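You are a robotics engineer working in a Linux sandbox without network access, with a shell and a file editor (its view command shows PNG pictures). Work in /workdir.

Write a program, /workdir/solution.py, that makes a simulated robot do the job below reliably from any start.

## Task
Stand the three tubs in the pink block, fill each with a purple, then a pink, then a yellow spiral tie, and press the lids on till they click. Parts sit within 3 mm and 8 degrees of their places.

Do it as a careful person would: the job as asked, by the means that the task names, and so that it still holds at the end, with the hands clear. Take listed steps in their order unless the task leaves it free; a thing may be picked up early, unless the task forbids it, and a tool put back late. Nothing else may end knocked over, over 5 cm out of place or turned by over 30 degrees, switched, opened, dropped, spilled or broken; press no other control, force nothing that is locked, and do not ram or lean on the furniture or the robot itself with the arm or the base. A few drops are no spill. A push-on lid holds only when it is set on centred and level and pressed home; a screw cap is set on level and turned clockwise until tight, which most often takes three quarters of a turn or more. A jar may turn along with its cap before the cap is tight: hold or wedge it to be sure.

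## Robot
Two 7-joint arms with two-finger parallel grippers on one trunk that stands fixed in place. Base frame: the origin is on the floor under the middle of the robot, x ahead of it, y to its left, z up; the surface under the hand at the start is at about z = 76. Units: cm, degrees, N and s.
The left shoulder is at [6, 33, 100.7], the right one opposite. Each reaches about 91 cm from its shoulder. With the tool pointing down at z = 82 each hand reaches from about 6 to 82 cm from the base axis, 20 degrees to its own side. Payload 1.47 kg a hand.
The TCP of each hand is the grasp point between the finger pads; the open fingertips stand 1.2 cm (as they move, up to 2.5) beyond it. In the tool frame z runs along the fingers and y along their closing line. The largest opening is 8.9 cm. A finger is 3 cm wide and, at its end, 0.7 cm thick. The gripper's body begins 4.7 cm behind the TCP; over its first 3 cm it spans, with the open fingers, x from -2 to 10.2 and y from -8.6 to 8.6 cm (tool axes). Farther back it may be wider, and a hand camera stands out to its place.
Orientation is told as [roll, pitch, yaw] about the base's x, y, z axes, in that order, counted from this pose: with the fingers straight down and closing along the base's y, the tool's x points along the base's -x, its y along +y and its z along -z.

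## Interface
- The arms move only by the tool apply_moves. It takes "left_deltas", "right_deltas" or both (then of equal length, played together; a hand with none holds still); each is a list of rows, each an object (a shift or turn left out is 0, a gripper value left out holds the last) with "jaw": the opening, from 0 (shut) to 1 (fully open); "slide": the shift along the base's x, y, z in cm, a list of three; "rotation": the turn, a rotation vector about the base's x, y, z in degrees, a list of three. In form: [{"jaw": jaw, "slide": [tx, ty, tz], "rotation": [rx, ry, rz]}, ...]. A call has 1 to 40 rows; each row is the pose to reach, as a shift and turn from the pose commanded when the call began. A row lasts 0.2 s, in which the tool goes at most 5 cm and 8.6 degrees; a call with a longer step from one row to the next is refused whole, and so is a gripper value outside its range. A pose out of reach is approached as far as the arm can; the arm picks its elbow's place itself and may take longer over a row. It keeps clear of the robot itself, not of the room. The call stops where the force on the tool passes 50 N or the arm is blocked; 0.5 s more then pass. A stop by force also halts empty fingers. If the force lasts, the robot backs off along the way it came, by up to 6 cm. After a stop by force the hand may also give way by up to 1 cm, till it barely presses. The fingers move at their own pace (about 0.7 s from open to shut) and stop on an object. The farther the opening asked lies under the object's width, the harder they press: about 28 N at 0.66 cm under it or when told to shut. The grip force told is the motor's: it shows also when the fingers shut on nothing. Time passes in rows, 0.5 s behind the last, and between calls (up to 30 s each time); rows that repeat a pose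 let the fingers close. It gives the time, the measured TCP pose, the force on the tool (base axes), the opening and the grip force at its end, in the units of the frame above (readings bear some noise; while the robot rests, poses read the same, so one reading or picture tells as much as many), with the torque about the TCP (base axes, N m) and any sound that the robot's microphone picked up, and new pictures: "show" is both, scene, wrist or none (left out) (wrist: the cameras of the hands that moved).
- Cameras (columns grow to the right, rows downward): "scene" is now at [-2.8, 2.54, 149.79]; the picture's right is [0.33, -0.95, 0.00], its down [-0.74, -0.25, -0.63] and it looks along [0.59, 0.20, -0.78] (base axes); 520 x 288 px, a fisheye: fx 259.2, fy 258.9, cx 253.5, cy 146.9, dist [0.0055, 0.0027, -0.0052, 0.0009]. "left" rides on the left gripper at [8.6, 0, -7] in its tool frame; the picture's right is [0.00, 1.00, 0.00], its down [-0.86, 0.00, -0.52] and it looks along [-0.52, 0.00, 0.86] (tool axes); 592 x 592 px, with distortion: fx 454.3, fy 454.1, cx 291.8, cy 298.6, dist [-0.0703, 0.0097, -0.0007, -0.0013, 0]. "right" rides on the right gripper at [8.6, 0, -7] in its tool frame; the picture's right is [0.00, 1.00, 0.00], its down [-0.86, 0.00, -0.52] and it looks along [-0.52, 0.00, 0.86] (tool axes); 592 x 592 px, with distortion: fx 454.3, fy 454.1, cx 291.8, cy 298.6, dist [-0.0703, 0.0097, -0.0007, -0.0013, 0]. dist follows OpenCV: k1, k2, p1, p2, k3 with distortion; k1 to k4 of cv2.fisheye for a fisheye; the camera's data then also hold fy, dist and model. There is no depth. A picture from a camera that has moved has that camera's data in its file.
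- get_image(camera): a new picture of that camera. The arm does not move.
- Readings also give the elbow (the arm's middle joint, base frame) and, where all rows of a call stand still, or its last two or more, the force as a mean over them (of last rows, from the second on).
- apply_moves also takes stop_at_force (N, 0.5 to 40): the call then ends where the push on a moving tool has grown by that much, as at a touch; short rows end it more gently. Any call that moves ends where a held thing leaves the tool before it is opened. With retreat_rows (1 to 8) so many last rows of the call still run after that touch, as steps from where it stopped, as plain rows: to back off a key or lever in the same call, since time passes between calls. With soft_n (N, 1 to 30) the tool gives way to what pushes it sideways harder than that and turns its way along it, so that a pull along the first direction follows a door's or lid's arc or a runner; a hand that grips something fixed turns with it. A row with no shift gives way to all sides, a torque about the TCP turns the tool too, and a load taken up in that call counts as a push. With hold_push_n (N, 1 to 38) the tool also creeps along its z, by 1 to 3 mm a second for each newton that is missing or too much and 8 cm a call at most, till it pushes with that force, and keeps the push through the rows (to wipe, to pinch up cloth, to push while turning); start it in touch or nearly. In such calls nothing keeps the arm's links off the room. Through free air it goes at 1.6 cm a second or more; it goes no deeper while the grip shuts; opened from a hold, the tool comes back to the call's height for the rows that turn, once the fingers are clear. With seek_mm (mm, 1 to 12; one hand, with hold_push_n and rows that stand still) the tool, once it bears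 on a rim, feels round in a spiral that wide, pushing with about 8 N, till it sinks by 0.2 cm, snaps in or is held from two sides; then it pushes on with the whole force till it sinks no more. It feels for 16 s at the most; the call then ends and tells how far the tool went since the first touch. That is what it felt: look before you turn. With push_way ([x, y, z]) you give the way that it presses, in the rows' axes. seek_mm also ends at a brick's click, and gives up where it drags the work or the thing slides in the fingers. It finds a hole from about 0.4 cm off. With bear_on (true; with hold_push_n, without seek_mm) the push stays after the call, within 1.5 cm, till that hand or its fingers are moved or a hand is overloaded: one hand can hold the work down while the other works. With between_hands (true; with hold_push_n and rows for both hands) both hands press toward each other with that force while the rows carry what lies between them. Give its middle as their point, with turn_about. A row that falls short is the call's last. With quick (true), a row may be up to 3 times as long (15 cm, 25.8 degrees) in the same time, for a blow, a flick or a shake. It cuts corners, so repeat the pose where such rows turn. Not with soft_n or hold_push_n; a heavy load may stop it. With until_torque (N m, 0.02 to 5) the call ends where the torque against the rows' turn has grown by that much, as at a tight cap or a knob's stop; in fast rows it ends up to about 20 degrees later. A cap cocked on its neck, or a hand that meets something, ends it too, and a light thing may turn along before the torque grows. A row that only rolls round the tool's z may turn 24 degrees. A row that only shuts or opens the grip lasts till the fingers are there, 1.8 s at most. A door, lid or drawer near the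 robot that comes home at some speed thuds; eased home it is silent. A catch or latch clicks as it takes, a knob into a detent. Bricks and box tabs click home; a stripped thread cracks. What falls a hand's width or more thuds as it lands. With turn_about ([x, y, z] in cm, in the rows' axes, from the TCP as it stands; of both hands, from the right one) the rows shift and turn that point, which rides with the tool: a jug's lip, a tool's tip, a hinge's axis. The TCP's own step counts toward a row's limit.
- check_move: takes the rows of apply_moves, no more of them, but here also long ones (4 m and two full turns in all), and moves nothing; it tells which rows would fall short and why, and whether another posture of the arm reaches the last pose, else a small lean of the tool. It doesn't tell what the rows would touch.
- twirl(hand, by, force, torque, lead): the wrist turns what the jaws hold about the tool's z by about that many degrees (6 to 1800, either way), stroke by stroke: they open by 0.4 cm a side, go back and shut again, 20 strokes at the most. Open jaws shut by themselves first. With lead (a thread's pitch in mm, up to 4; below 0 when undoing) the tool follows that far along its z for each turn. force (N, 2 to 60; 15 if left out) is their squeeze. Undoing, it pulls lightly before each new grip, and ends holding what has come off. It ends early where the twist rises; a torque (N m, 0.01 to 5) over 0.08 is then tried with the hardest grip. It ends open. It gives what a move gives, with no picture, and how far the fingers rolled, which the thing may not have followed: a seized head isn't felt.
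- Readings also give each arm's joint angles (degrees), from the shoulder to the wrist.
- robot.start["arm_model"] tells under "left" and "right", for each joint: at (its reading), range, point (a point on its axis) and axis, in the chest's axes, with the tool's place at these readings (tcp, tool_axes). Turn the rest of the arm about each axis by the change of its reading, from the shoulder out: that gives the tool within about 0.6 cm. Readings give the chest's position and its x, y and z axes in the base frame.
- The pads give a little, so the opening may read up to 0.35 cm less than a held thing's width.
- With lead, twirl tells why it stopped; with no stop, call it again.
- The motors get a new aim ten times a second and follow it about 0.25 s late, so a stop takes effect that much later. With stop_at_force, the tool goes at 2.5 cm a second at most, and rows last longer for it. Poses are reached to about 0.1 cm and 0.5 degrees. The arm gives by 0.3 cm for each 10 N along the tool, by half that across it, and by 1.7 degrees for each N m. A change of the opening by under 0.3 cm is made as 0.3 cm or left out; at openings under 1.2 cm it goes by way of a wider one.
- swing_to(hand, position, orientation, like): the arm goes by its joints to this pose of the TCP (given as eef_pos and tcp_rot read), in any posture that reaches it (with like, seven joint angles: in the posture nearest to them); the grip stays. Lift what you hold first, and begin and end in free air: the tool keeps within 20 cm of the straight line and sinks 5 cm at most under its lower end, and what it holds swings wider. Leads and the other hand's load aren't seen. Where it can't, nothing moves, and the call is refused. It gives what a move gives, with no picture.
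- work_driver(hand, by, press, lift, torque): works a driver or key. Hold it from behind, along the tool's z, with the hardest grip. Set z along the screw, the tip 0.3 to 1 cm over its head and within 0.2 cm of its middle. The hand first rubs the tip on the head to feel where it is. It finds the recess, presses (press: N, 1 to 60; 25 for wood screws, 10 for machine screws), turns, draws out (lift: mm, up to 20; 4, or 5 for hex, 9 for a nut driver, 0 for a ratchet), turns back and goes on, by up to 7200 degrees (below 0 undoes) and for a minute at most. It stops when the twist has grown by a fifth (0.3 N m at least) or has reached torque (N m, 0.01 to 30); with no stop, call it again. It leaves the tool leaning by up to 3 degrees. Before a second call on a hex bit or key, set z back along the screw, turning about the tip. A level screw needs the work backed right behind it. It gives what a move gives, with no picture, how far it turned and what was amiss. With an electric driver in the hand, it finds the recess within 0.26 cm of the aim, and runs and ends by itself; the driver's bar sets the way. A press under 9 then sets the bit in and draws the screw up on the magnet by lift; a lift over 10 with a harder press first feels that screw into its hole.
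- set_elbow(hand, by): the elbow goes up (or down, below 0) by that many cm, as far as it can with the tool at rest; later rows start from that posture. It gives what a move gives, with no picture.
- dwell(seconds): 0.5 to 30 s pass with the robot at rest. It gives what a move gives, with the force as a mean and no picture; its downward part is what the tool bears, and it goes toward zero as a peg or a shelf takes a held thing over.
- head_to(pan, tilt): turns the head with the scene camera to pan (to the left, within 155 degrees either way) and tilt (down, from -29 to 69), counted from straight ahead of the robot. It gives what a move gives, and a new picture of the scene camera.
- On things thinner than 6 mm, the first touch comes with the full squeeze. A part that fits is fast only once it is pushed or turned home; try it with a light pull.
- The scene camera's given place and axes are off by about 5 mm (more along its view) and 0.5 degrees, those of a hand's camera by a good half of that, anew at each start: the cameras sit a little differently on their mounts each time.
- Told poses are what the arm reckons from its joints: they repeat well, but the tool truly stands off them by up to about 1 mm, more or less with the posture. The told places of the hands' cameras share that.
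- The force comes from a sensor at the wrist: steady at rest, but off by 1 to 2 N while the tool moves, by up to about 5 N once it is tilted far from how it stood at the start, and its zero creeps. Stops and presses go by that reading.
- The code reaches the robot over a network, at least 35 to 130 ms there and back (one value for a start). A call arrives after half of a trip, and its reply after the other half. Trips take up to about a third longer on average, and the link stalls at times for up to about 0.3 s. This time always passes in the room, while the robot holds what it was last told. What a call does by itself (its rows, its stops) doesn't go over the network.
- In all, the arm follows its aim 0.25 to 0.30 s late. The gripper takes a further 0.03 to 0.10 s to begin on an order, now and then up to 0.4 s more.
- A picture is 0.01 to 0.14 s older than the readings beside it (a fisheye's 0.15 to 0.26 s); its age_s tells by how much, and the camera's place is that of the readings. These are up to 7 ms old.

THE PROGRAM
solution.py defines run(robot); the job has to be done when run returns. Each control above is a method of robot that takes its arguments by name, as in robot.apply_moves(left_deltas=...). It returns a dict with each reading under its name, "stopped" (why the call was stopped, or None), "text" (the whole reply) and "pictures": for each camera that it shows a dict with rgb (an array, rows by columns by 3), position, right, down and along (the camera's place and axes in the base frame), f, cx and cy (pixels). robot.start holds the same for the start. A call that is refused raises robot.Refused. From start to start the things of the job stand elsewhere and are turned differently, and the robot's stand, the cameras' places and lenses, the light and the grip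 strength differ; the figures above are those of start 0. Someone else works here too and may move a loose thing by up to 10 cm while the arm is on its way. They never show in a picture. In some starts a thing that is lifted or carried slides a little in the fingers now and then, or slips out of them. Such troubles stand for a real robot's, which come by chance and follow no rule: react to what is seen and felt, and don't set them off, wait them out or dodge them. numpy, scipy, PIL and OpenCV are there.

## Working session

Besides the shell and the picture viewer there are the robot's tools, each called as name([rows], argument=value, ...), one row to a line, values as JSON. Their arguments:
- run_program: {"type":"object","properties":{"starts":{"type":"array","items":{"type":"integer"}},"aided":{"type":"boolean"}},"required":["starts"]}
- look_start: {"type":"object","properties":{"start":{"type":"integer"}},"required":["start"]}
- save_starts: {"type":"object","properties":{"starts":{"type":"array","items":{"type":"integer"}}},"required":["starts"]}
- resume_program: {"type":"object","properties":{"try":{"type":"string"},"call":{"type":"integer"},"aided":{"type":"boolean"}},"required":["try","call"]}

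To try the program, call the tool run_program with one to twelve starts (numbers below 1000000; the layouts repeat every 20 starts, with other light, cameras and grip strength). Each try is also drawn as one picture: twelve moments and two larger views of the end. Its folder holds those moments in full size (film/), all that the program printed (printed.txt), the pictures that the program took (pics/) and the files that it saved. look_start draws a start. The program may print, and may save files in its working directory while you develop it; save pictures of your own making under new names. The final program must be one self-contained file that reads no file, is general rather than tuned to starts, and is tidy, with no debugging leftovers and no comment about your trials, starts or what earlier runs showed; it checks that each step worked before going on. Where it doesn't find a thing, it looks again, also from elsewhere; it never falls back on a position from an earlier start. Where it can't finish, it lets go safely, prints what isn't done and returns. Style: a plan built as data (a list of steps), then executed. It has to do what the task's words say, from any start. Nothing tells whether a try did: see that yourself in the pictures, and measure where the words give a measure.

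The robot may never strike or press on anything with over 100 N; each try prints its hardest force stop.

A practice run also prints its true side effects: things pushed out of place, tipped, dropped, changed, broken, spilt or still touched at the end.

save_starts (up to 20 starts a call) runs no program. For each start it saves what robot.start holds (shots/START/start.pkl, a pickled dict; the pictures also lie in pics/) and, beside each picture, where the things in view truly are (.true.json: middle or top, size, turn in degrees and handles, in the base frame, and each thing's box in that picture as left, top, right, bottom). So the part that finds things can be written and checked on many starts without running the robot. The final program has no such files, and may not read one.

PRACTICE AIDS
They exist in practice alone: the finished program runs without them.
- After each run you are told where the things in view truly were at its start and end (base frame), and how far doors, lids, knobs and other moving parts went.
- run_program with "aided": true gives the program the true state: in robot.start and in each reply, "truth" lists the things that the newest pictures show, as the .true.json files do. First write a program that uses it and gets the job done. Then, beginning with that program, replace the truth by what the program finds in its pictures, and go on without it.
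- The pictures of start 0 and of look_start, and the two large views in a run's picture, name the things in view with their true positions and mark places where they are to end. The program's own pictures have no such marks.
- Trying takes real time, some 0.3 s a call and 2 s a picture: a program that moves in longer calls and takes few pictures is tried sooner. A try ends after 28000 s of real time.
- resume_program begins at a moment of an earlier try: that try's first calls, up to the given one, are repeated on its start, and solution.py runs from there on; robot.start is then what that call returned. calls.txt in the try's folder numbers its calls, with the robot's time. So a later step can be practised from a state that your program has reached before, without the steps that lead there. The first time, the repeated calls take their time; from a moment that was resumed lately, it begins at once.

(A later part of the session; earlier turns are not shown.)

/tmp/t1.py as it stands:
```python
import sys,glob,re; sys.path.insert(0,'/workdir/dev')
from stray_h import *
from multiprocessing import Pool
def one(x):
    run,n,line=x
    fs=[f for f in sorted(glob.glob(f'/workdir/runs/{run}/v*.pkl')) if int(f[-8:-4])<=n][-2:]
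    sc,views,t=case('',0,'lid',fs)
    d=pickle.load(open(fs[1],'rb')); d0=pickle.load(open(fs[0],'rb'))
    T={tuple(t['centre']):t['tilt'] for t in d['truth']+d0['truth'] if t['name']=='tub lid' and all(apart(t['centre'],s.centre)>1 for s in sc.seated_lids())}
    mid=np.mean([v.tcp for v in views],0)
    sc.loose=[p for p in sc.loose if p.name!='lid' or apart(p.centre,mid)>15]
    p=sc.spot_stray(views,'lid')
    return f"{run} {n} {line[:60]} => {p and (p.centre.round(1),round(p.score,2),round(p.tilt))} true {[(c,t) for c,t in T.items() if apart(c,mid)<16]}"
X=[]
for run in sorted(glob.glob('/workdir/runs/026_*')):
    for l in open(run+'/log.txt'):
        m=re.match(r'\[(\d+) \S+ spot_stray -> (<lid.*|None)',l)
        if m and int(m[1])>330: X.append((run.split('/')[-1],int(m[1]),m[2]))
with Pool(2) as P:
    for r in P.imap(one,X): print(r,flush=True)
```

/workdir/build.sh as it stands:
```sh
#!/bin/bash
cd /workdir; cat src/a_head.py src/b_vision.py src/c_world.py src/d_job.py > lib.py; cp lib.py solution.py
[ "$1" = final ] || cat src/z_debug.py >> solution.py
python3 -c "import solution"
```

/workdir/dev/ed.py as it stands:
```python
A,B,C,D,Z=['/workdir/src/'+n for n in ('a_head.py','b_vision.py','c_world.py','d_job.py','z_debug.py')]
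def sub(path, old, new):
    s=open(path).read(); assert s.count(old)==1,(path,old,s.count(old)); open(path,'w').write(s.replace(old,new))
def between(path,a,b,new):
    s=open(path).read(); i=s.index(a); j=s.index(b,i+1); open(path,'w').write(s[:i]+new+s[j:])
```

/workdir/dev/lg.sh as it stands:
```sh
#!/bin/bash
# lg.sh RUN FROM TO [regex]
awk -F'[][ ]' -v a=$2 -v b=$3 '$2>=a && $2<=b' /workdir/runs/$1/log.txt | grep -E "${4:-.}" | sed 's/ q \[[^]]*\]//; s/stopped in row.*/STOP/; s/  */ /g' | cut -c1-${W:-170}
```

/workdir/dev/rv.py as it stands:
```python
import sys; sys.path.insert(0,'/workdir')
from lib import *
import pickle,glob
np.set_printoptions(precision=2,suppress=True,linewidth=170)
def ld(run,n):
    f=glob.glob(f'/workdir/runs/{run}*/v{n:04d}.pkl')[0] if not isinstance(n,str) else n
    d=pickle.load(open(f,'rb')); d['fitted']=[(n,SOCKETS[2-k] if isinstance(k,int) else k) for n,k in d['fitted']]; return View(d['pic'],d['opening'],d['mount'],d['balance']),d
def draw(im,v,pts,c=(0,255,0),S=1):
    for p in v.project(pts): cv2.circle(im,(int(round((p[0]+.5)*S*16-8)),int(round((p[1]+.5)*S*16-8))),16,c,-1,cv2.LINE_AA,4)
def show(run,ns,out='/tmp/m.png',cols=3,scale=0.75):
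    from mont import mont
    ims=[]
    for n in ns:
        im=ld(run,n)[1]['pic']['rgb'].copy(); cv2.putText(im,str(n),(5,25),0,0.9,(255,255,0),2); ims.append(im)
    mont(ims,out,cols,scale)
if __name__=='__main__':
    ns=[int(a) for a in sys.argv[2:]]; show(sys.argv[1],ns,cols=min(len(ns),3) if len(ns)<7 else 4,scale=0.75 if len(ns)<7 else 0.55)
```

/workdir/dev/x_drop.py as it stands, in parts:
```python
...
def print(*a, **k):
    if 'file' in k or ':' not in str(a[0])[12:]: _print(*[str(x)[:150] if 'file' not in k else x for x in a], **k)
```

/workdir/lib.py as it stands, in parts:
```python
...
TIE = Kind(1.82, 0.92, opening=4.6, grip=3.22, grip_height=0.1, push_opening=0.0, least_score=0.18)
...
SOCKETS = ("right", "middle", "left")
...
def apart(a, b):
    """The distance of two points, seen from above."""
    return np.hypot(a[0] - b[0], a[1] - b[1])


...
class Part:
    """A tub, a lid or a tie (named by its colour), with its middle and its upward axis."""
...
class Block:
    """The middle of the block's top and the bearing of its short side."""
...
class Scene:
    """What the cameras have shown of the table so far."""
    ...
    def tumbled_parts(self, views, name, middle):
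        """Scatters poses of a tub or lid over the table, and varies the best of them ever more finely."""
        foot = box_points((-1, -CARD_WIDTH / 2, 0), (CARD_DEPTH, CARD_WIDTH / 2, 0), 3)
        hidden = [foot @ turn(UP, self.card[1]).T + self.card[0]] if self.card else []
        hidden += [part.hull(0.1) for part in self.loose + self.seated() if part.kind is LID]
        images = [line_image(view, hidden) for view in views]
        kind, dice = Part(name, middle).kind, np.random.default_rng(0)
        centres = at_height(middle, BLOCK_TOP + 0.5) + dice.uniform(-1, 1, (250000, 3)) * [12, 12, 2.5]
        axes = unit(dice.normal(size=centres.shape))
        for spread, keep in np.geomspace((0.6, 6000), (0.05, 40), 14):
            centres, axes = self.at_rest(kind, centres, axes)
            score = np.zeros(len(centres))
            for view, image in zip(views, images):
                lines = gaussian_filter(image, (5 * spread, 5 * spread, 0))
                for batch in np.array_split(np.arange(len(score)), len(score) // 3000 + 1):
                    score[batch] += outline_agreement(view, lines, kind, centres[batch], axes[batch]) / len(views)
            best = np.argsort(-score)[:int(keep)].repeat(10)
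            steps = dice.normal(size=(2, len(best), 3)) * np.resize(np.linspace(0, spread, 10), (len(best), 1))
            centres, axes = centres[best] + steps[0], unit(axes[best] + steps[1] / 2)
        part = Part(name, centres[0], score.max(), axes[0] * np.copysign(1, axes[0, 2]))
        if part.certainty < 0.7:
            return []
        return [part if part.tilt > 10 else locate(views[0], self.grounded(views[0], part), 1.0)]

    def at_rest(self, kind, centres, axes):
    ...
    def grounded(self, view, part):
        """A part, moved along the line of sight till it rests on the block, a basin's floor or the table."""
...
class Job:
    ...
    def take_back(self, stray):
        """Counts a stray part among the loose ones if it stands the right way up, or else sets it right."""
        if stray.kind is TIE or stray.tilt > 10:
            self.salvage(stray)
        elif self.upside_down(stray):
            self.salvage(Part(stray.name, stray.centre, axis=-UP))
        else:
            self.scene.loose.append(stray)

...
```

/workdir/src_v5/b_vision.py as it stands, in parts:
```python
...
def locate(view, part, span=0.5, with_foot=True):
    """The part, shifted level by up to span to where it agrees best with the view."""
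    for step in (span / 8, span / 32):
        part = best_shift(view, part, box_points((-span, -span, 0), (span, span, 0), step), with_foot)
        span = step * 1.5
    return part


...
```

View /tmp/m.png

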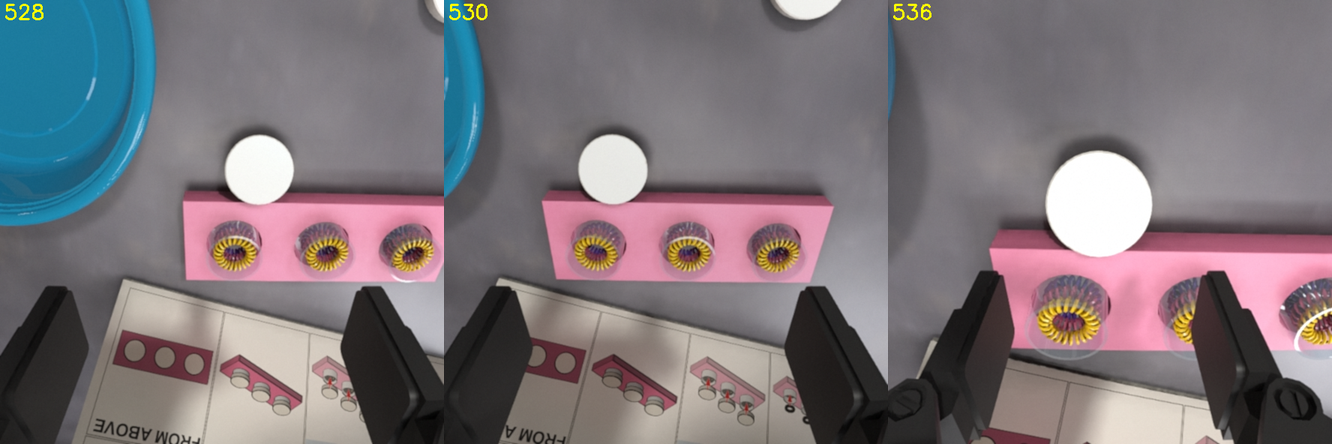

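```bash
cd /workdir; python3 - <<'E'
import sys; sys.path.insert(0,'dev')
from ed import *
sub(C,"""        return [part if part.tilt > 10 else locate(views[0], self.grounded(views[0], part), 1.0)]
""","""        level = self.grounded(views[0], part)
        askew = part.tilt > 10 or abs(part.underside - level.underside) > 0.45
        return [part if askew else locate(views[0], level, 1.0)]
""")
sub(D,"""        if stray.kind is TIE or stray.tilt > 10:
""","""        if stray.kind is TIE or stray.tilt > 0:
""")
E
./build.sh; grep -n "def locate(" -A22 src/b_vision.py; sed -e 's/026_\*/027_start255/' -e 's/X): print/X[:8]): print/' /tmp/t1.py > /tmp/t2.py; python3 /tmp/t2.py | cut -c1-230
```

```text
241:def locate(view, part, span=0.5, with_foot=True):
242-    """The part, shifted level by up to span to where it agrees best with the view."""
243-    for step in (span / 8, span / 32):
244-        part = best_shift(view, part, box_points((-span, -span, 0), (span, span, 0), step), with_foot)
245-        span = step * 1.5
246-    return part
247-
248-
249-def locate_held_tie(view, tie):
250-    """A tie's size tells little of its distance, so a clear shift up the picture is read as a slide down."""
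251-    sideways = view.tool[:, 0]
252-    level = best_shift(view, tie, box_points((-1.2, -0.06, 0), (1.2, 0.06, 0), 0.02) @ view.tool.T)
253-    shift = (level.centre - tie.centre) @ sideways
254-    if shift > 0.17:
255-        sight = level.centre - view.eye
256-        level.centre = level.centre + sight * min(shift, 0.4) / abs(sight @ sideways)
257-    return level
258-
259-
260-def locate_held(view, part):
261-    """A held part's pose, allowing for a slide between the pads and a swing about their closing line."""
262-    if part.kind is TIE:
263-        return locate_held_tie(view, part)
027_start255 332 <lid [48.34  6.45 76.62] s0.58 t0.0 err[ 0.14  0.35 -1.28] t => (array([48.2,  6.1, 78.1]), np.float64(0.66), 9) true [((48.2, 6.1, 77.9), 29)]
027_start255 346 <lid [49.08  6.79 76.62] s0.50 t0.0 err[ 0.68  0.69 -1.28] t => (array([48.3,  6.2, 78.1]), np.float64(0.68), 8) true [((48.4, 6.1, 77.9), 31)]
027_start255 360 <lid [47.4   6.62 76.62] s0.52 t0.0 err[ 0.4   0.42 -0.97] t => (array([46.9,  6.2, 77.8]), np.float64(0.69), 1) true [((47.0, 6.2, 77.6), 22)]
027_start255 374 <lid [47.14  6.51 76.62] s0.52 t0.0 err[ 0.14  0.31 -0.97] t => (array([46.9,  6.2, 77.8]), np.float64(0.7), 2) true [((47.0, 6.2, 77.6), 22)]
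027_start255 388 <lid [47.18  6.52 76.62] s0.52 t0.0 err[ 0.18  0.32 -0.97] t => (array([46.9,  6.2, 77.8]), np.float64(0.7), 1) true [((47.0, 6.2, 77.6), 22)]
027_start255 402 <lid [47.15  6.51 76.62] s0.51 t0.0 err[ 0.15  0.31 -0.97] t => (array([46.9,  6.2, 77.8]), np.float64(0.7), 2) true [((47.0, 6.2, 77.6), 22)]
027_start255 416 <lid [47.15  6.51 76.62] s0.49 t0.0 err[ 0.15  0.31 -0.97] t => (array([46.8,  6.2, 77.8]), np.float64(0.69), 2) true [((47.0, 6.2, 77.6), 22)]
027_start255 432 <lid [47.17  6.49 76.62] s0.49 t0.0 err[ 0.17  0.29 -0.97] t => (array([46.9,  6.2, 77.8]), np.float64(0.69), 1) true [((47.0, 6.2, 77.6), 22)]
```

```bash
cd /workdir; ./build.sh && cat dev/x_drop.py >> solution.py && echo "_P.update(tie=0.15, tub=0.25)" >> solution.py
```

```text
(no output)
```

run_program(starts=[255,260,265,267,269,270,271,276], aided=true)

```text
start 255: the program ran to its end; ended at 848 s after 506 calls; force stops 0; side effects: none; picture: runs/028_start255/film.png
truly, at the start (base frame, cm): counter display block middle [51.9, 14.0, 77.0], turned 106.0 degrees; tie tub middle [39.4, 23.4, 77.8], turned -93.0 degrees; spiral hair tie middle [42.2, 39.9, 76.9], turned 101.0 degrees; spiral hair tie middle [47.5, -9.8, 76.9], turned 112.0 degrees; spiral hair tie middle [39.1, 50.5, 76.9], turned 135.0 degrees; tie tub middle [38.4, 15.4, 77.8], turned -118.0 degrees; spiral hair tie middle [38.1, -15.6, 76.9], turned 135.0 degrees; spiral hair tie middle [35.3, 40.1, 76.9], turned 158.0 degrees; spiral hair tie middle [49.1, -16.5, 76.9], turned 169.0 degrees; tie tub middle [39.0, 5.8, 77.8], turned -100.0 degrees; spiral hair tie middle [44.5, 46.4, 76.9], turned -179.0 degrees; spiral hair tie middle [43.3, -20.0, 76.9], turned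 -168.0 degrees; spiral hair tie middle [40.7, -9.3, 76.9], turned -151.0 degrees; tub lid middle [28.2, 26.1, 76.6], turned 90.0 degrees; tub lid middle [30.4, 14.9, 76.6], turned 84.0 degrees; tub lid middle [27.7, 5.5, 76.6], turned -82.0 degrees
truly, at the end (base frame, cm): counter display block middle [51.8, 13.8, 77.0], turned 106.0 degrees; tie tub middle [49.7, 21.2, 78.4], turned -91.0 degrees; tie tub middle [51.8, 13.8, 78.4], turned -120.0 degrees; spiral hair tie middle [54.0, 6.3, 77.5], turned 125.0 degrees; tie tub middle [54.1, 6.2, 78.4], turned -98.0 degrees; tub lid middle [49.7, 21.2, 80.0], turned 150.0 degrees; tub lid middle [51.8, 13.8, 80.0], turned 138.0 degrees; tub lid middle [54.1, 6.3, 80.1], turned -21.0 degrees; first spiral tie basin middle [38.9, 44.7, 79.0], turned -79.0 degrees; spiral hair tie middle [33.4, 46.7, 76.9], turned 101.0 degrees
All three tubs are filled and closed.
tilts []

start 260: the program ran to its end; ended at 889 s after 531 calls; force stops 0; side effects: none; picture: runs/028_start260/film.png
truly, at the start (base frame, cm): counter display block middle [59.4, 19.1, 77.0], turned -92.0 degrees; tie tub middle [47.0, 29.5, 77.8], turned 99.0 degrees; spiral hair tie middle [53.3, -6.6, 76.9], turned 116.0 degrees; spiral hair tie middle [49.0, 61.8, 76.9], turned 126.0 degrees; tie tub middle [50.6, 18.9, 77.8], turned -98.0 degrees; spiral hair tie middle [44.4, -13.1, 76.9], turned 139.0 degrees; spiral hair tie middle [55.4, -13.1, 76.9], turned 173.0 degrees; tie tub middle [48.9, 11.6, 77.8], turned -90.0 degrees; spiral hair tie middle [49.9, -17.1, 76.9], turned -164.0 degrees; spiral hair tie middle [46.5, -6.6, 76.9], turned -147.0 degrees; tub lid middle [37.4, 38.6, 76.6], turned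 0.0 degrees; tub lid middle [34.2, 20.7, 76.6], turned -170.0 degrees; tub lid middle [35.5, 7.9, 76.6], turned -168.0 degrees; second spiral tie basin middle [49.9, -11.3, 79.0], turned -81.0 degrees; leaflet middle [79.0, 13.0, 89.3], turned -100.0 degrees; first spiral tie basin middle [47.9, 56.1, 79.0], turned -88.0 degrees
truly, at the end (base frame, cm): counter display block middle [59.4, 19.1, 77.0], turned -92.0 degrees; tie tub middle [59.7, 26.8, 78.4], turned 98.0 degrees; tie tub middle [59.5, 19.0, 78.4], turned -95.0 degrees; tie tub middle [59.2, 11.4, 78.4], turned -178.0 degrees; tub lid middle [59.7, 26.8, 80.0], turned 175.0 degrees; tub lid middle [59.5, 19.0, 80.0], turned -154.0 degrees; tub lid middle [59.2, 11.4, 80.1], turned -174.0 degrees; first spiral tie basin middle [47.9, 56.1, 79.0], turned -88.0 degrees; spiral hair tie middle [42.8, 58.9, 76.9], turned 92.0 degrees
All three tubs are filled and closed.
tilts []

start 265: the program ran to its end; ended at 955 s after 572 calls; force stops 0; side effects: none; picture: runs/028_start265/film.png
truly, at the start (base frame, cm): counter display block middle [50.9, 15.1, 77.0], turned -91.0 degrees; tie tub middle [40.8, 29.3, 77.8], turned -92.0 degrees; spiral hair tie middle [38.9, 42.9, 76.9], turned 101.0 degrees; spiral hair tie middle [45.8, -12.4, 76.9], turned 104.0 degrees; spiral hair tie middle [35.9, 53.6, 76.9], turned 135.0 degrees; tie tub middle [38.0, 18.3, 77.8], turned -44.0 degrees; spiral hair tie middle [35.7, -16.8, 76.9], turned 127.0 degrees; spiral hair tie middle [32.1, 43.2, 76.9], turned 158.0 degrees; spiral hair tie middle [46.5, -19.1, 76.9], turned 161.0 degrees; tie tub middle [36.5, 7.5, 77.8], turned -36.0 degrees; spiral hair tie middle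 [40.2, -21.9, 76.9], turned -176.0 degrees; spiral hair tie middle [39.1, -10.9, 76.9], turned -159.0 degrees; tub lid middle [25.4, 27.3, 76.6], turned -66.0 degrees; tub lid middle [29.3, 18.3, 76.6], turned 2.0 degrees; tub lid middle [27.0, 4.4, 76.6], turned 112.0 degrees; second spiral tie basin middle [41.5, -16.2, 79.0], turned -93.0 degrees
truly, at the end (base frame, cm): counter display block middle [51.0, 15.0, 77.0], turned -91.0 degrees; tie tub middle [51.2, 22.8, 78.4], turned -145.0 degrees; tie tub middle [51.0, 14.9, 78.4], turned -40.0 degrees; tie tub middle [50.9, 7.1, 78.4], turned -34.0 degrees; tub lid middle [51.2, 22.8, 80.0], turned -70.0 degrees; tub lid middle [51.0, 14.9, 80.0], turned -1.0 degrees; tub lid middle [50.9, 7.1, 80.0], turned 111.0 degrees; first spiral tie basin middle [35.7, 47.8, 79.0], turned -79.0 degrees; spiral hair tie middle [30.2, 49.8, 76.9], turned 101.0 degrees
All three tubs are filled and closed.
tilts []

start 267: the program ran to its end; ended at 882 s after 524 calls; force stops 0; side effects: none; picture: runs/028_start267/film.png
truly, at the start (base frame, cm): counter display block middle [58.1, 17.9, 77.0], turned -84.0 degrees; tie tub middle [45.2, 28.2, 77.8], turned 40.0 degrees; spiral hair tie middle [48.6, 43.3, 76.9], turned 77.0 degrees; spiral hair tie middle [53.3, -13.4, 76.9], turned 106.0 degrees; spiral hair tie middle [50.1, 54.2, 76.9], turned 111.0 degrees; tie tub middle [48.1, 15.9, 77.8], turned -105.0 degrees; spiral hair tie middle [43.4, -18.2, 76.9], turned 129.0 degrees; spiral hair tie middle [54.2, -20.1, 76.9], turned 163.0 degrees; tie tub middle [66.1, -3.7, 77.8], turned 39.0 degrees; spiral hair tie middle [48.1, -23.1, 76.9], turned -174.0 degrees; spiral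 hair tie middle [46.6, -12.2, 76.9], turned -157.0 degrees; tub lid middle [37.3, 19.6, 76.6], turned 145.0 degrees; tub lid middle [46.4, 4.8, 76.6], turned 84.0 degrees; tub lid middle [37.2, 8.6, 76.6], turned -23.0 degrees; second spiral tie basin middle [49.1, -17.4, 79.0], turned -91.0 degrees; leaflet middle [75.4, 25.6, 89.3], turned -88.0 degrees
truly, at the end (base frame, cm): counter display block middle [58.1, 17.9, 77.0], turned -84.0 degrees; tie tub middle [57.2, 25.5, 78.4], turned 33.0 degrees; tie tub middle [58.1, 18.0, 78.4], turned -107.0 degrees; tie tub middle [59.1, 10.0, 78.4], turned 33.0 degrees; tub lid middle [57.2, 25.5, 80.0], turned 140.0 degrees; tub lid middle [58.1, 18.0, 80.0], turned -133.0 degrees; tub lid middle [59.1, 10.0, 80.0], turned -23.0 degrees; spiral hair tie middle [43.4, 53.0, 76.9], turned 77.0 degrees; first spiral tie basin middle [47.6, 49.0, 79.0], turned -103.0 degrees
All three tubs are filled and closed.
tilts [('tie', 78.4, 180)]

start 269: the program ran to its end; ended at 887 s after 543 calls; force stops 0; side effects: none; picture: runs/028_start269/film.png
truly, at the start (base frame, cm): counter display block middle [48.8, 13.5, 77.0], turned -90.0 degrees; tie tub middle [36.8, 25.3, 77.8], turned -178.0 degrees; spiral hair tie middle [39.9, -9.6, 76.9], turned 106.0 degrees; tie tub middle [39.1, 16.3, 77.8], turned -78.0 degrees; spiral hair tie middle [30.0, -14.5, 76.9], turned 129.0 degrees; spiral hair tie middle [33.7, 47.9, 76.9], turned 116.0 degrees; spiral hair tie middle [40.9, -16.4, 76.9], turned 163.0 degrees; tie tub middle [53.4, -5.5, 77.8], turned -102.0 degrees; spiral hair tie middle [44.6, 46.4, 76.9], turned 139.0 degrees; spiral hair tie middle [34.8, -19.4, 76.9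], turned -174.0 degrees; spiral hair tie middle [33.2, -8.4, 76.9], turned -157.0 degrees; tub lid middle [27.1, 24.9, 76.6], turned -1.0 degrees; tub lid middle [29.4, 17.1, 76.6], turned -90.0 degrees; tub lid middle [34.6, 4.2, 76.6], turned -106.0 degrees; second spiral tie basin middle [35.8, -13.7, 79.0], turned -91.0 degrees
truly, at the end (base frame, cm): counter display block middle [48.9, 13.5, 77.0], turned -89.0 degrees; tie tub middle [48.8, 21.2, 78.4], turned 180.0 degrees; tie tub middle [48.8, 13.5, 78.4], turned -86.0 degrees; spiral hair tie middle [48.7, 5.6, 77.5], turned 122.0 degrees; tie tub middle [48.9, 5.6, 78.4], turned -102.0 degrees; tub lid middle [48.8, 21.2, 80.0], turned -12.0 degrees; tub lid middle [48.8, 13.5, 80.0], turned -80.0 degrees; tub lid middle [48.9, 5.6, 80.0], turned 39.0 degrees; first spiral tie basin middle [39.4, 48.9, 79.0], turned -121.0 degrees
All three tubs are filled and closed.
tilts [('tie', 77.5, 180)]

start 270: the program ran to its end; ended at 576 s after 370 calls; force stops 0; side effects: none; picture: runs/028_start270/film.png
truly, at the start (base frame, cm): counter display block middle [59.4, 21.5, 77.0], turned -106.0 degrees; tie tub middle [41.9, 16.1, 77.8], turned -122.0 degrees; spiral hair tie middle [43.7, 48.1, 76.9], turned 99.0 degrees; spiral hair tie middle [43.8, -4.7, 76.9], turned 105.0 degrees; spiral hair tie middle [41.0, 58.8, 76.9], turned 133.0 degrees; tie tub middle [63.4, 41.3, 77.8], turned 23.0 degrees; spiral hair tie middle [33.8, -9.3, 76.9], turned 128.0 degrees; spiral hair tie middle [44.6, -11.5, 76.9], turned 162.0 degrees; tie tub middle [61.5, 1.6, 77.8], turned 108.0 degrees; spiral hair tie middle [46.3, 54.4, 76.9], turned 179.0 degrees; spiral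 hair tie middle [38.4, -14.3, 76.9], turned -175.0 degrees; spiral hair tie middle [37.1, -3.4, 76.9], turned -158.0 degrees; tub lid middle [33.7, 28.7, 76.6], turned 115.0 degrees; tub lid middle [46.1, 33.4, 76.6], turned -60.0 degrees; tub lid middle [32.6, 9.0, 76.6], turned 149.0 degrees; second spiral tie basin middle [39.5, -8.6, 79.0], turned -92.0 degrees
truly, at the end (base frame, cm): counter display block middle [59.4, 21.4, 77.0], turned -106.0 degrees; tie tub middle [59.6, 21.4, 78.4], turned -107.0 degrees; tie tub middle [63.4, 41.3, 77.8], turned 23.0 degrees; tie tub middle [57.4, 13.8, 78.4], turned 118.0 degrees; spiral hair tie middle [46.3, 54.4, 76.9], turned 179.0 degrees; tub lid middle [59.6, 21.4, 80.0], turned -53.0 degrees; tub lid middle [46.1, 33.4, 76.6], turned -60.0 degrees; tub lid middle [57.4, 13.8, 80.1], turned 164.0 degrees; first spiral tie basin middle [40.6, 53.0, 79.0], turned -81.0 degrees
Not done: stand a tub in the left socket; put a purple tie in the left tub; put a pink tie in the left tub; put a yellow tie in the left tub; set a li
tilts []

start 271: the program ran to its end; ended at 824 s after 497 calls; force stops 0; side effects: none; picture: runs/028_start271/film.png
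truly, at the start (base frame, cm): counter display block middle [53.1, 12.4, 77.0], turned -93.0 degrees; tie tub middle [37.9, 19.2, 77.8], turned -178.0 degrees; spiral hair tie middle [38.8, 38.2, 76.9], turned 95.0 degrees; spiral hair tie middle [39.3, -14.1, 76.9], turned 110.0 degrees; spiral hair tie middle [36.9, 49.1, 76.9], turned 129.0 degrees; tie tub middle [55.0, 35.3, 77.8], turned 134.0 degrees; spiral hair tie middle [29.7, -19.5, 76.9], turned 133.0 degrees; spiral hair tie middle [32.1, 39.1, 76.9], turned 152.0 degrees; spiral hair tie middle [40.7, -20.7, 76.9], turned 167.0 degrees; tie tub middle [42.3, -0.8, 77.8], turned 21.0 degrees; spiral hair tie middle [41.8, 44.4, 76.9], turned 175.0 degrees; spiral hair tie middle [34.7, -24.1, 76.9], turned -170.0 degrees; spiral hair tie middle [32.5, -13.3, 76.9], turned -153.0 degrees; tub lid middle [26.5, 22.3, 76.6], turned 141.0 degrees; tub lid middle [25.4, 13.4, 76.6], turned 104.0 degrees; tub lid middle [33.7, 2.6, 76.6], turned 105.0 degrees
truly, at the end (base frame, cm): counter display block middle [53.1, 12.3, 77.0], turned -93.0 degrees; tie tub middle [53.1, 12.3, 78.4], turned 178.0 degrees; tie tub middle [53.6, 20.2, 78.4], turned 48.0 degrees; tie tub middle [52.7, 4.5, 78.4], turned 1.0 degrees; tub lid middle [53.6, 20.2, 80.0], turned 147.0 degrees; tub lid middle [53.1, 12.3, 80.0], turned 106.0 degrees; tub lid middle [52.7, 4.5, 80.0], turned 104.0 degrees; first spiral tie basin middle [36.1, 43.3, 79.0], turned -85.0 degrees; spiral hair tie middle [30.9, 45.9, 76.9], turned 95.0 degrees
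All three tubs are filled and closed.
tilts []

start 276: the program ran to its end; ended at 824 s after 505 calls; force stops 0; side effects: none; picture: runs/028_start276/film.png
truly, at the start (base frame, cm): counter display block middle [54.3, 18.7, 77.0], turned -91.0 degrees; tie tub middle [43.3, 28.7, 77.8], turned -83.0 degrees; spiral hair tie middle [49.4, 44.9, 76.9], turned 79.0 degrees; spiral hair tie middle [49.3, -9.5, 76.9], turned 110.0 degrees; tie tub middle [38.2, 21.1, 77.8], turned 124.0 degrees; spiral hair tie middle [39.8, -15.0, 76.9], turned 133.0 degrees; spiral hair tie middle [43.2, 47.7, 76.9], turned 136.0 degrees; spiral hair tie middle [50.8, -16.1, 76.9], turned 167.0 degrees; tie tub middle [45.2, 5.8, 77.8], turned 32.0 degrees; spiral hair tie middle [53.9, 50.0, 76.9], turned 159.0 degrees; spiral hair tie middle [44.9, -19.6, 76.9], turned -170.0 degrees; spiral hair tie middle [42.6, -8.8, 76.9], turned -153.0 degrees; tub lid middle [35.3, 31.9, 76.6], turned -103.0 degrees; tub lid middle [29.7, 22.1, 76.6], turned -122.0 degrees; tub lid middle [36.3, 4.1, 76.6], turned 115.0 degrees; second spiral tie basin middle [45.5, -13.8, 79.0], turned -87.0 degrees
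truly, at the end (base frame, cm): counter display block middle [54.3, 18.7, 77.0], turned -91.0 degrees; tie tub middle [54.5, 26.6, 78.4], turned -85.0 degrees; tie tub middle [54.3, 18.7, 78.4], turned 125.0 degrees; tie tub middle [54.1, 10.8, 78.4], turned 32.0 degrees; tub lid middle [54.5, 26.6, 80.0], turned 84.0 degrees; tub lid middle [54.3, 18.7, 80.1], turned -105.0 degrees; tub lid middle [54.1, 10.8, 80.0], turned -153.0 degrees; first spiral tie basin middle [48.2, 50.6, 79.0], turned -101.0 degrees
All three tubs are filled and closed.
tilts []
```

```bash
cd /workdir; W=420 dev/lg.sh 028_start270 0 200 'DROP|stray|salvage|!! put|choose|spot_card|survey|calibrate' | head -50 | cut -c1-200; W=1500 dev/lg.sh 028_start270 0 20 'note_parts' | grep -o '<tub[^>]*>'; cat runs/028_start270/printed.txt | head; ls runs/028_start270/v*.pkl | head -8
```

```text
[0 0] >> survey ()
[5 6.7] calibrate -> [ 0.2 -0.19 -0.22 0.09 -0.2 0.12]
[16 19.9] calibrate -> [-0.07 -0.03 0.55 0.09 0.21 0.12]
[16 19.9] spot_card -> ([70.36 16.65 76. ] 4.51)
[16 19.9] choose -> <tub [61.57 1.42 77.8 ] s0.70 t0.0 err[ 0.07 -0.18 0. ] ttilt 0>
[35 58.4] choose -> <tub [41.87 16. 77.8 ] s0.72 t0.0 err[-0.03 -0.1 0. ] ttilt 0>
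[54 88.6] choose -> <tub [63.4 41.29 77.8 ] s0.63 t0.0 err[-0. -0.01 0. ] ttilt 0>
[59 94.3] !! put_in it is no longer where it was seen
[62 97.4] choose -> <tub [63.37 41.3 77.8 ] s0.68 t0.0 err[-0.03 -0. 0. ] ttilt 0>
[67 103.1] !! put_in it is no longer where it was seen
[70 106.2] choose -> <tub [63.36 41.3 77.8 ] s0.69 t0.0 err[-0.04 0. 0. ] ttilt 0>
[75 112.2] !! put_in it is no longer where it was seen
[78 115.2] choose -> <tub [63.44 41.33 77.8 ] s0.70 t0.0 err[0.04 0.03 0. ] ttilt 0>
[83 121.2] !! put_in it is no longer where it was seen
[86 124.2] choose -> <tub [63.38 41.29 77.8 ] s0.71 t0.0 err[-0.02 -0.01 0. ] ttilt 0>
[91 130.1] !! put_in it is no longer where it was seen
[94 133.1] choose -> <tub [63.38 41.26 77.8 ] s0.69 t0.0 err[-0.02 -0.04 0. ] ttilt 0>
[99 138.9] !! put_in it is no longer where it was seen
[102 141.8] choose -> <tub [63.4 41.25 77.8 ] s0.67 t0.0 err[-0. -0.05 0. ] ttilt 0>
[107 147.5] !! put_in it is no longer where it was seen
[110 150.5] choose -> <tub [63.36 41.31 77.8 ] s0.68 t0.0 err[-0.04 0.01 0. ] ttilt 0>
[115 156.5] !! put_in it is no longer where it was seen
[118 159.5] choose -> <purple [33.57 -9.29 76.88] s0.23 t0.0 err[-0.23 0.01 -0.02] ttilt 0>
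[137 192.7] choose -> <purple [43.58 48.04 76.88] s0.27 t0.0 err[-0.12 -0.06 -0.02] ttilt 0>
[158 227.9] choose -> <pink [ 38.44 -14.49 76.88] s0.28 t0.0 err[ 0.04 -0.09 -0.02] ttilt 0>
[177 260.5] choose -> <pink [43.77 -4.78 76.88] s0.33 t0.0 err[ 0.07 0.02 -0.02] ttilt 0>
[196 291.4] choose -> <yellow [ 44.57 -11.68 76.88] s0.48 t0.0 err[ 0.17 -0.08 -0.02] ttilt 0>
<tub [41.87 16. 77.8 ] s0.72 t0.0 err[-0.03 -0.1 0. ] ttilt 0>
<tub [61.57 1.42 77.8 ] s0.70 t0.0 err[ 0.07 -0.18 0. ] ttilt 0>
<tub [63.4 41.29 77.8 ] s0.63 t0.0 err[-0. -0.01 0. ] ttilt 0>
<tub [61.54 1.51 77.8 ] s0.62 t0.0 err[ 0.04 -0.09 0. ] ttilt 0>
Not done: stand a tub in the left socket; put a purple tie in the left tub; put a pink tie in the left tub; put a yellow tie in the left tub; set a li
tilts []
runs/028_start270/v0003.pkl
runs/028_start270/v0005.pkl
runs/028_start270/v0010.pkl
runs/028_start270/v0012.pkl
runs/028_start270/v0014.pkl
runs/028_start270/v0016.pkl
runs/028_start270/v0019.pkl
runs/028_start270/v0021.pkl
```

```bash
cd /workdir; W=420 dev/lg.sh 028_start270 54 62 | cut -c1-220; python3 dev/rv.py 028_start270 57 59 62; sed -n 150,240p src/b_vision.py
```

```text
[54 88.6] mv l 4 [59.3, 21.46, 84.76] [-0.1, 0.1, 1.8] F [0.1, 0.2, -0.1] o 0.0 22.3 
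[54 88.6] upside_down -> False
[54 88.6] >> put_in ( tub left)
[54 88.6] choose -> <tub [63.4 41.29 77.8 ] s0.63 t0.0 err[-0. -0.01 0. ] ttilt 0>
[55 88.6] check every row is in reach
[55 88.6] >> pick ( <tub [63.4 41.29 77.8 ] s0.63 t0.0 err[-0. -0.01 0. ] ttilt 0> [63.4 41.29 80.06 0. 0. 22.21])
[56 90.7] mv l 6 [63.34, 41.35, 88.01] [0.1, 0.0, 22.1] F [0.0, -0.1, -0.3] o 5.92 0.0 
[57 90.7] pic left
[57 90.7] note_parts -> (<tub [63.41 41.3 77.8 ] s0.56 t0.0 err[0.01 0. 0. ] ttilt 0>)
[57 90.7] find_again -> <tub [63.41 41.3 77.8 ] s0.56 t0.0 err[0.01 0. 0. ] ttilt 0>
[58 94.3] mv l 13 [63.48, 41.39, 82.8] [0.1, 0.0, 22.1] F [-0.1, -0.1, 0.2] o 5.92 0.1 
[59 94.3] pic left
[59 94.3] note_parts -> ()
[59 94.3] !! find_again it is no longer where it was seen
[59 94.3] !! pick it is no longer where it was seen
[59 94.3] !! put_in it is no longer where it was seen
[59 94.3] >> recover ()
[60 96.2] mv l 4 [63.45, 41.36, 87.98] [0.1, 0.0, 22.1] F [-0.2, 0.0, -0.2] o 5.92 0.0 
[61 97.4] mv l 3 [63.42, 41.4, 96.03] [0.1, -0.1, 22.0] F [-0.1, 0.0, 0.0] o 8.88 0.0 
[62 97.4] pic left
[62 97.4] note_block -> <block [59.4 21.4 78.05] -15.9 s0.09>
[62 97.4] note_parts -> (<tub [63.37 41.3 77.8 ] s0.68 t0.0 err[-0.03 -0. 0. ] ttilt 0>)
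[62 97.4] >> put_in ( tub left)
[62 97.4] choose -> <tub [63.37 41.3 77.8 ] s0.68 t0.0 err[-0.03 -0. 0. ] ttilt 0>

class Chart:
    """A level grid over the table, on which pictures are laid out as if seen from above."""

    def __init__(self, low, high, cell=0.1):
        self.low, self.cell = np.array(low[:2], float), cell
        ticks = [np.arange(low[k], high[k], cell) for k in (0, 1)]
        self.xy = np.stack(np.meshgrid(*ticks, indexing="ij"), -1)

    def pixels(self, view, z):
        return view.project(np.dstack([self.xy, np.full(self.xy.shape[:2], z)]))

    def ring_mean(self, image, inner, outer, harmonic=0):
        """For each cell, the mean of the image over a ring round it, or a harmonic along the ring."""
        half = int(outer / self.cell) + 2
        x, y = np.mgrid[-half:half + 1, -half:half + 1] * self.cell
        radius = np.hypot(x, y)
        kernel = np.clip(np.minimum(radius - inner, outer - radius) / self.cell + 0.5, 0, 1)
        kernel = kernel / kernel.sum() * (np.exp(-1j * harmonic * np.arctan2(y, x)) if harmonic else 1)
        return fftconvolve(image, kernel, "same")

    def circle_votes(self, view, z, inner, outer):
        """For each cell, how much of a ring at height z is covered by edges that run round it."""
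        pixels = self.pixels(view, z)
        valid = cv2.erode(sample(view.clear, pixels), np.ones((9, 9))) > 0.99
        edges = edge_field(sample(gaussian_filter(view.grey, 0.6), pixels), valid)
        return self.ring_mean(edges, inner, outer, 2).real

    def peaks(self, score, least, spacing):
        """The places and scores of the score's local maxima, best first."""
        top = (score == maximum_filter(score, int(2 * spacing / self.cell) | 1)) & (score > least)
        return sorted(zip(self.xy[top], score[top]), key=lambda peak: -peak[1])


def round_edges(view, part, with_foot):
    """Points on the edges that a tub or lid shows to this view, their tangents and their spokes."""
    rays = spokes(90, part.axis)
    facing = rays @ unit(np.cross(part.axis, np.cross(view.eye - part.centre, part.axis)))
    top = part.kind.height / 2
    if part.kind is LID:
        rings = [(LID.radius, top - LID_BEVEL, facing < 0.2), (LID.radius, -top, facing > 0.4)]
    else:
        rings = [(TUB.radius, top, facing < 2), (TUB.radius - TUB_WALL, top, facing < 2)]
        rings += [(TUB.radius, -top, facing > 0.3)] * with_foot
    points = np.concatenate([part.centre + z * part.axis + radius * rays[arc] for radius, z, arc in rings])
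    outward = np.concatenate([rays[arc] for _, _, arc in rings])
    return points, np.cross(part.axis, outward), outward


def edge_agreement(view, part, shifts, with_foot):
    """For each shift of a tub or lid, the share of its edges that the picture shows."""
    points, tangents, outward = round_edges(view, part, with_foot)
    shown = view.seen(points)
    if shown.mean() < 0.4:
        return np.zeros(len(shifts))
    across = view.normals(points[shown], tangents[shown], outward[shown])[1]
    pixels = view.project(points[shown] + shifts[:, None])

    def step(offset, way):
        return np.linalg.norm(sample(view.tone, pixels + offset + way)
                              - sample(view.tone, pixels + offset - way), axis=-1)

    sharp = step(0, across)
    beside = np.maximum(step(1.5 * across, across), step(-1.5 * across, across))
    along = step(0, across[:, ::-1] * [1, -1])
    return np.mean((sharp - along) / (np.maximum(np.maximum(sharp, beside), along) + view.grain), 1)


def tie_agreement(view, part, shifts):
    """For each shift of a tie, how well its colour ends at the outer and inner outline of the ring."""
    rays = spokes(132, part.axis)
    core = part.centre + TIE_RING * rays
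    sideways = unit(np.cross(np.cross(part.axis, rays), core - view.eye))
    mask = gaussian_filter(view.colour(part.name), 1.0)
    score = 0
    for side in (-sideways, sideways):
        for depth in (0.04, 0.12):
            for sign in (1, -1):
                points = core + (TIE_COIL - sign * depth) * side
                score += sign * sample(mask, view.project(points + shifts[:, None])).mean(1)
    return score / 4


def best_shift(view, part, shifts, with_foot=True):
    if part.kind is TIE:
        score = tie_agreement(view, part, shifts)
    else:
        score = edge_agreement(view, part, shifts, with_foot)
    return Part(part.name, part.centre + shifts[score.argmax()], float(score.max()), part.axis)
```

View /tmp/m.png

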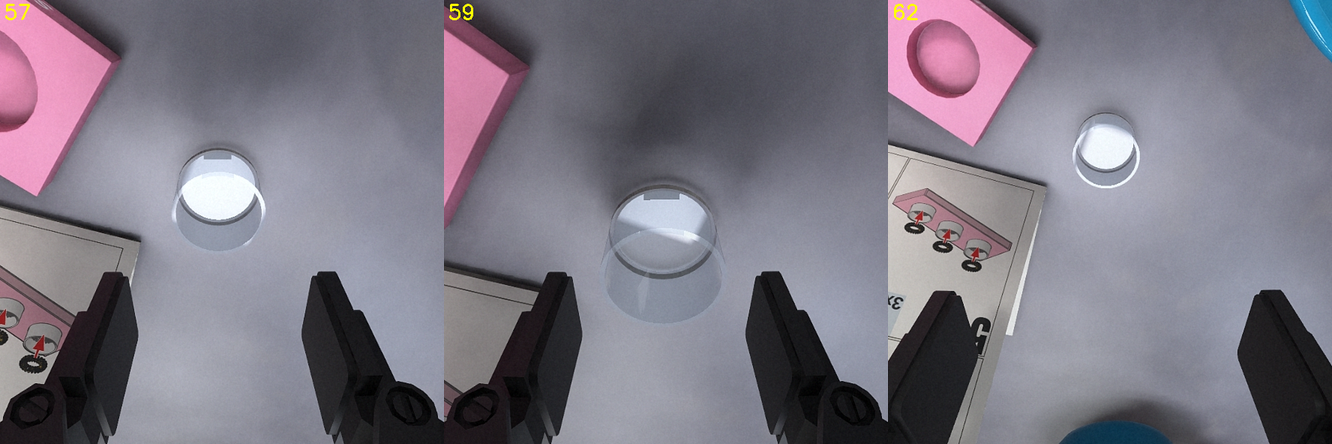

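```bash
cd /workdir; cat > dev/t_close.py <<'E'
import sys,glob,re; sys.path.insert(0,'/workdir/dev')
from rv import *
from multiprocessing import Pool
TN = {'tub': 'tie tub', 'lid': 'tub lid'}
def one(x):
    run,n,name,c,ok=x
    try: v,d=ld('',f'{run}/v{n:04d}.pkl')
    except Exception as e: return None
    p=Part(name,np.array(c)); s=locate(v,p)
    T=[t for t in d['truth'] if t['name']==TN.get(name,'spiral hair tie')]
    e=min([apart(t['centre'],s.centre) for t in T],default=9)
    # chance level: the same test away from the part
    ch=[]
    for sh in ([0,7.5],[0,-7.5],[-7,0]):
        q=Part(name,p.centre+v.tool@[-sh[0],sh[1],0])
        if all(apart(t['centre'],q.centre)>4 for t in d['truth']): ch.append(locate(v,q).certainty)
    return (run[-12:],n,name,round(v.tcp[2]-c[2],1),round(s.certainty,2),round(e,2),ok,round(max(ch,default=0),2),bool(d['truth']))
X=[]
for run in sorted(glob.glob('/workdir/runs/0[12]*')):
    if int(run.split('/')[-1][:3])<14: continue
    try: L=open(run+'/log.txt').read().split('\n')
    except: continue
    last=None
    for l in L:
        m=re.match(r'\[(\d+) \S+ (>> pick \( |find_again -> )<(\w+) \[([^]]*)\]',l)
        if m:
            last=(m[3],[float(a) for a in m[4].split()])
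            if 'find' in m[2] and last[0]=='tub': X.append((run,int(m[1]),*last,True))
        m=re.match(r'\[(\d+) \S+ !! find_again',l)
        if m: X.append((run,int(m[1]),*last,False))
print(len(X))
with Pool(2) as P: R=[r for r in P.map(one,X) if r]
pickle.dump(R,open('/tmp/close.pkl','wb'))
print('lowest present'); [print(*r) for r in sorted([r for r in R if r[6]],key=lambda r:r[4])[:12]]
print('absent'); [print(*r) for r in sorted([r for r in R if not r[6] and '255' not in r[0]],key=lambda r:-r[4])[:30]]
print('chance'); print(sorted([r[7] for r in R])[-15:])
E
python3 dev/t_close.py
```

```text
892
lowest present
024_start230 508 tub 10.3 1.22 0.78 True 0.3 True
014_start200 23 tub 5.0 1.31 0.11 True 0.26 True
014_start200 113 tub 5.0 1.33 0.02 True 0.21 True
026_start252 26 tub 5.0 1.35 0.53 True 0.28 True
014_start200 41 tub 5.0 1.36 0.1 True 0.25 True
025_start234 80 tub 5.0 1.36 0.1 True 0.65 True
028_start270 21 tub 5.1 1.43 0.2 True 0.43 True
024_start228 44 tub 5.1 1.44 0.13 True 0.31 True
025_start241 70 tub 5.1 1.45 0.17 True 0.41 True
023_start217 199 tub 5.1 1.46 0.14 True 0.18 True
024_start228 130 tub 5.1 1.46 0.08 True 0.57 True
025_start234 147 tub 5.1 1.48 0.06 True 0.21 True
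absent
014_start203 81 tub 10.3 2.46 0.09 False 0.24 True
014_start203 35 tub 10.3 2.45 0.09 False 0.2 True
014_start203 49 tub 10.3 2.45 0.1 False 0.18 True
014_start203 55 tub 10.2 2.45 0.07 False 0.34 True
014_start203 107 tub 10.3 2.45 0.07 False 0.23 True
014_start203 125 tub 10.3 2.45 0.08 False 0.22 True
014_start203 101 tub 10.3 2.43 0.07 False 0.21 True
014_start203 119 tub 10.3 2.42 0.09 False 0.21 True
014_start203 67 tub 10.3 2.4 0.06 False 0.22 True
014_start203 113 tub 10.3 2.4 0.09 False 0.2 True
014_start203 61 tub 10.3 2.39 0.07 False 0.2 True
014_start203 95 tub 10.3 2.36 0.09 False 0.19 True
014_start203 137 tub 10.3 2.35 0.06 False 0.21 True
014_start203 131 tub 10.3 2.3 0.08 False 0.19 True
014_start205 93 tub 5.1 1.96 0.09 False 0.24 True
014_start205 69 tub 5.0 1.94 0.09 False 0.29 True
014_start205 85 tub 5.1 1.94 0.08 False 0.26 True
014_start203 89 tub 5.1 1.9 0.08 False 0.29 True
014_start203 43 tub 5.1 1.88 0.07 False 0.32 True
014_start203 75 tub 5.1 1.88 0.07 False 0.31 True
014_start205 101 tub 5.1 1.78 0.1 False 0.21 True
014_start205 77 tub 5.0 1.74 0.09 False 0.26 True
014_start200 274 purple 4.9 1.39 1.09 False 0.0 True
016_start213 847 lid 4.6 1.35 0.11 False 0.26 True
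020_start222 377 tub 5.1 1.2 9 False 0.23 False
020_start222 347 tub 5.1 1.18 9 False 0.24 False
020_start222 392 tub 5.1 1.18 9 False 0.2 False
016_start212 600 lid 4.5 1.17 0.29 False 0.45 True
016_start212 765 lid 4.6 1.17 9 False 0.62 False
020_start222 362 tub 5.1 1.17 9 False 0.2 False
chance
[0.63, 0.64, 0.64, 0.65, 0.66, 0.67, 0.69, 0.71, 0.74, 0.78, 0.78, 0.78, 0.87, 1.08, 1.29]
```

```bash
cd /workdir; python3 - <<'E'
import glob,re,numpy as np,collections
S=collections.defaultdict(list)
for run in sorted(glob.glob('runs/0[12]*')):
    if int(run.split('/')[-1][:3])<14: continue
    try: L=open(run+'/log.txt').read().split('\n')
    except: continue
    for l in L:
        m=re.match(r'\[(\d+) \S+ (locate_held|inspect|find_again) -> <(\w+) \[[^]]*\] s([-\d.]+)',l)
        if m: S[m[2],m[3]].append((float(m[4]),run[5:],int(m[1])))
        m=re.match(r'\[(\d+) \S+ note_block -> <block .* s([-\d.]+)',l)
        if m: S['block',''].append((float(m[2]),run[5:],int(m[1])))
for k in sorted(S):
    v=sorted(S[k]); a=np.array([x[0] for x in v]); print(k,len(a),np.percentile(a,[0,1,5,50]).round(2),v[:2])
E
```

```text
('block', '') 3183 [0.06 0.09 0.13 0.27] [(0.06, '016_start212', 160), (0.06, '026_start252', 33)]
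('find_again', 'lid') 415 [0.61 0.67 0.76 0.9 ] [(0.61, '016_start212', 598), (0.64, '016_start213', 502)]
('find_again', 'pink') 310 [0.17 0.21 0.33 0.39] [(0.17, '027_start261', 199), (0.19, '016_start212', 319)]
('find_again', 'purple') 348 [0.16 0.21 0.29 0.34] [(0.16, '015_start206', 100), (0.17, '014_start200', 300)]
('find_again', 'tub') 738 [0.37 0.43 0.52 0.66] [(0.37, '024_start230', 508), (0.39, '014_start200', 23)]
('find_again', 'yellow') 273 [0.22 0.28 0.38 0.43] [(0.22, '016_start214', 494), (0.26, '028_start260', 268)]
('inspect', 'lid') 167 [0.57 0.59 0.63 0.75] [(0.57, '016_start213', 726), (0.58, '028_start270', 290)]
('inspect', 'pink') 136 [0.21 0.24 0.31 0.43] [(0.21, '015_start207', 193), (0.23, '028_start267', 201)]
('inspect', 'purple') 104 [0.22 0.24 0.26 0.37] [(0.22, '014_start205', 221), (0.24, '014_start205', 228)]
('inspect', 'tub') 205 [0.31 0.35 0.37 0.58] [(0.31, '026_start252', 41), (0.31, '028_start276', 82)]
('inspect', 'yellow') 91 [0.43 0.45 0.56 0.62] [(0.43, '015_start208', 541), (0.45, '015_start206', 460)]
('locate_held', 'lid') 219 [0.76 0.78 0.8  0.85] [(0.76, '014_start204', 550), (0.77, '026_start246', 392)]
('locate_held', 'pink') 183 [0.12 0.35 0.41 0.49] [(0.12, '014_start202', 355), (0.34, '026_start253', 216)]
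('locate_held', 'purple') 218 [0.19 0.21 0.4  0.49] [(0.19, '014_start205', 290), (0.21, '014_start205', 292)]
('locate_held', 'tub') 475 [0.44 0.51 0.57 0.67] [(0.44, '014_start204', 144), (0.48, '014_start204', 212)]
('locate_held', 'yellow') 211 [0.42 0.43 0.45 0.51] [(0.42, '014_start200', 433), (0.42, '014_start200', 435)]
```

```bash
cd /workdir; cat > dev/t_insp.py <<'E'
import sys,glob,re; sys.path.insert(0,'/workdir/dev')
from rv import *
from multiprocessing import Pool
def one(x):
    run,n,sock,blk=x
    try: v,d=ld('',f'{run}/v{n:04d}.pkl')
    except Exception as e: return None
    sc=Scene(); sc.block=Block(np.array(blk[:3]),blk[3])
    seat=sc.seat('tub',sock); s=locate(v,seat,with_foot=False)
    T=[(t['centre'][2],t['tilt']) for t in d['truth'] if t['name']=='tie tub' and apart(t['centre'],seat.centre)<2.5]
    return (run[-12:],n,round(s.certainty,2),round(apart(s.centre,seat.centre),2),T if d['truth'] else None)
X=[]
for run in sorted(glob.glob('/workdir/runs/0[12]*')):
    if int(run.split('/')[-1][:3])<14: continue
    try: L=open(run+'/log.txt').read().split('\n')
    except: continue
    for l in L:
        m=re.match(r'\[(\d+) \S+ >> (put_in|press_home) \( (\w+) (\w+)',l)
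        if m: name,sock=m[3],m[4]
        m=re.match(r'\[(\d+) \S+ note_block -> <block \[([^]]*)\] (\S+)',l)
        if m: blk=[float(a) for a in m[2].split()]+[float(m[3])]
        m=re.match(r'\[(\d+) \S+ inspect ->',l)
        if m and name=='tub' and sock in SOCKETS: X.append((run,int(m[1]),sock,blk))
with Pool(2) as P: R=[r for r in P.map(one,X) if r]
seated=lambda r: r[4] and abs(r[4][0][0]-78.4)<0.15
print(len(R),'seated lowest'); [print(*r) for r in sorted([r for r in R if seated(r)],key=lambda r:r[2])[:14]]
print('max off', sorted(r[3] for r in R if seated(r))[-8:])
print('not seated'); [print(*r) for r in sorted([r for r in R if r[4] is not None and not seated(r)],key=lambda r:-r[2])[:14]]
print('unknown'); [print(*r) for r in sorted([r for r in R if r[4] is None],key=lambda r:r[2])[:8]]
E
python3 dev/t_insp.py
```

```text
244 seated lowest
028_start276 82 1.02 0.03 [(78.4, 0)]
026_start252 41 1.04 0.28 [(78.4, 0)]
014_start204 312 1.15 0.07 [(78.4, 0)]
021_start224 40 1.16 0.03 [(78.4, 0)]
025_start234 72 1.16 0.06 [(78.4, 0)]
025_start234 139 1.17 0.03 [(78.4, 0)]
024_start228 122 1.19 0.03 [(78.4, 0)]
025_start234 196 1.21 0.07 [(78.4, 0)]
016_start212 72 1.23 0.1 [(78.4, 0)]
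020_start224 42 1.25 0.13 [(78.4, 0)]
028_start271 91 1.25 0.03 [(78.4, 0)]
014_start204 48 1.26 0.06 [(78.4, 0)]
019_start224 150 1.26 0.02 [(78.4, 0)]
028_start271 34 1.26 0.03 [(78.4, 0)]
max off [np.float64(0.1), np.float64(0.1), np.float64(0.11), np.float64(0.11), np.float64(0.11), np.float64(0.13), np.float64(0.16), np.float64(0.28)]
not seated
024_start230 49 0.95 0.43 [(79.0, 20)]
024_start230 60 0.91 0.38 [(79.1, 22)]
024_start230 38 0.86 0.33 [(79.1, 22)]
024_start230 370 0.86 0.38 [(79.1, 21)]
022_start216 545 0.81 0.29 [(79.0, 20)]
025_start237 158 0.8 0.38 [(79.1, 22)]
022_start220 45 0.78 0.36 [(79.1, 22)]
023_start217 139 0.77 0.61 [(79.0, 162)]
023_start225 166 0.76 0.32 [(79.0, 20)]
014_start202 97 0.73 0.42 [(79.1, 21)]
022_start217 101 0.73 0.41 [(79.1, 21)]
023_start225 38 0.73 0.38 [(79.1, 23)]
018_start216 33 0.72 0.43 [(79.1, 22)]
023_start223 162 0.72 0.4 [(79.1, 22)]
unknown
```

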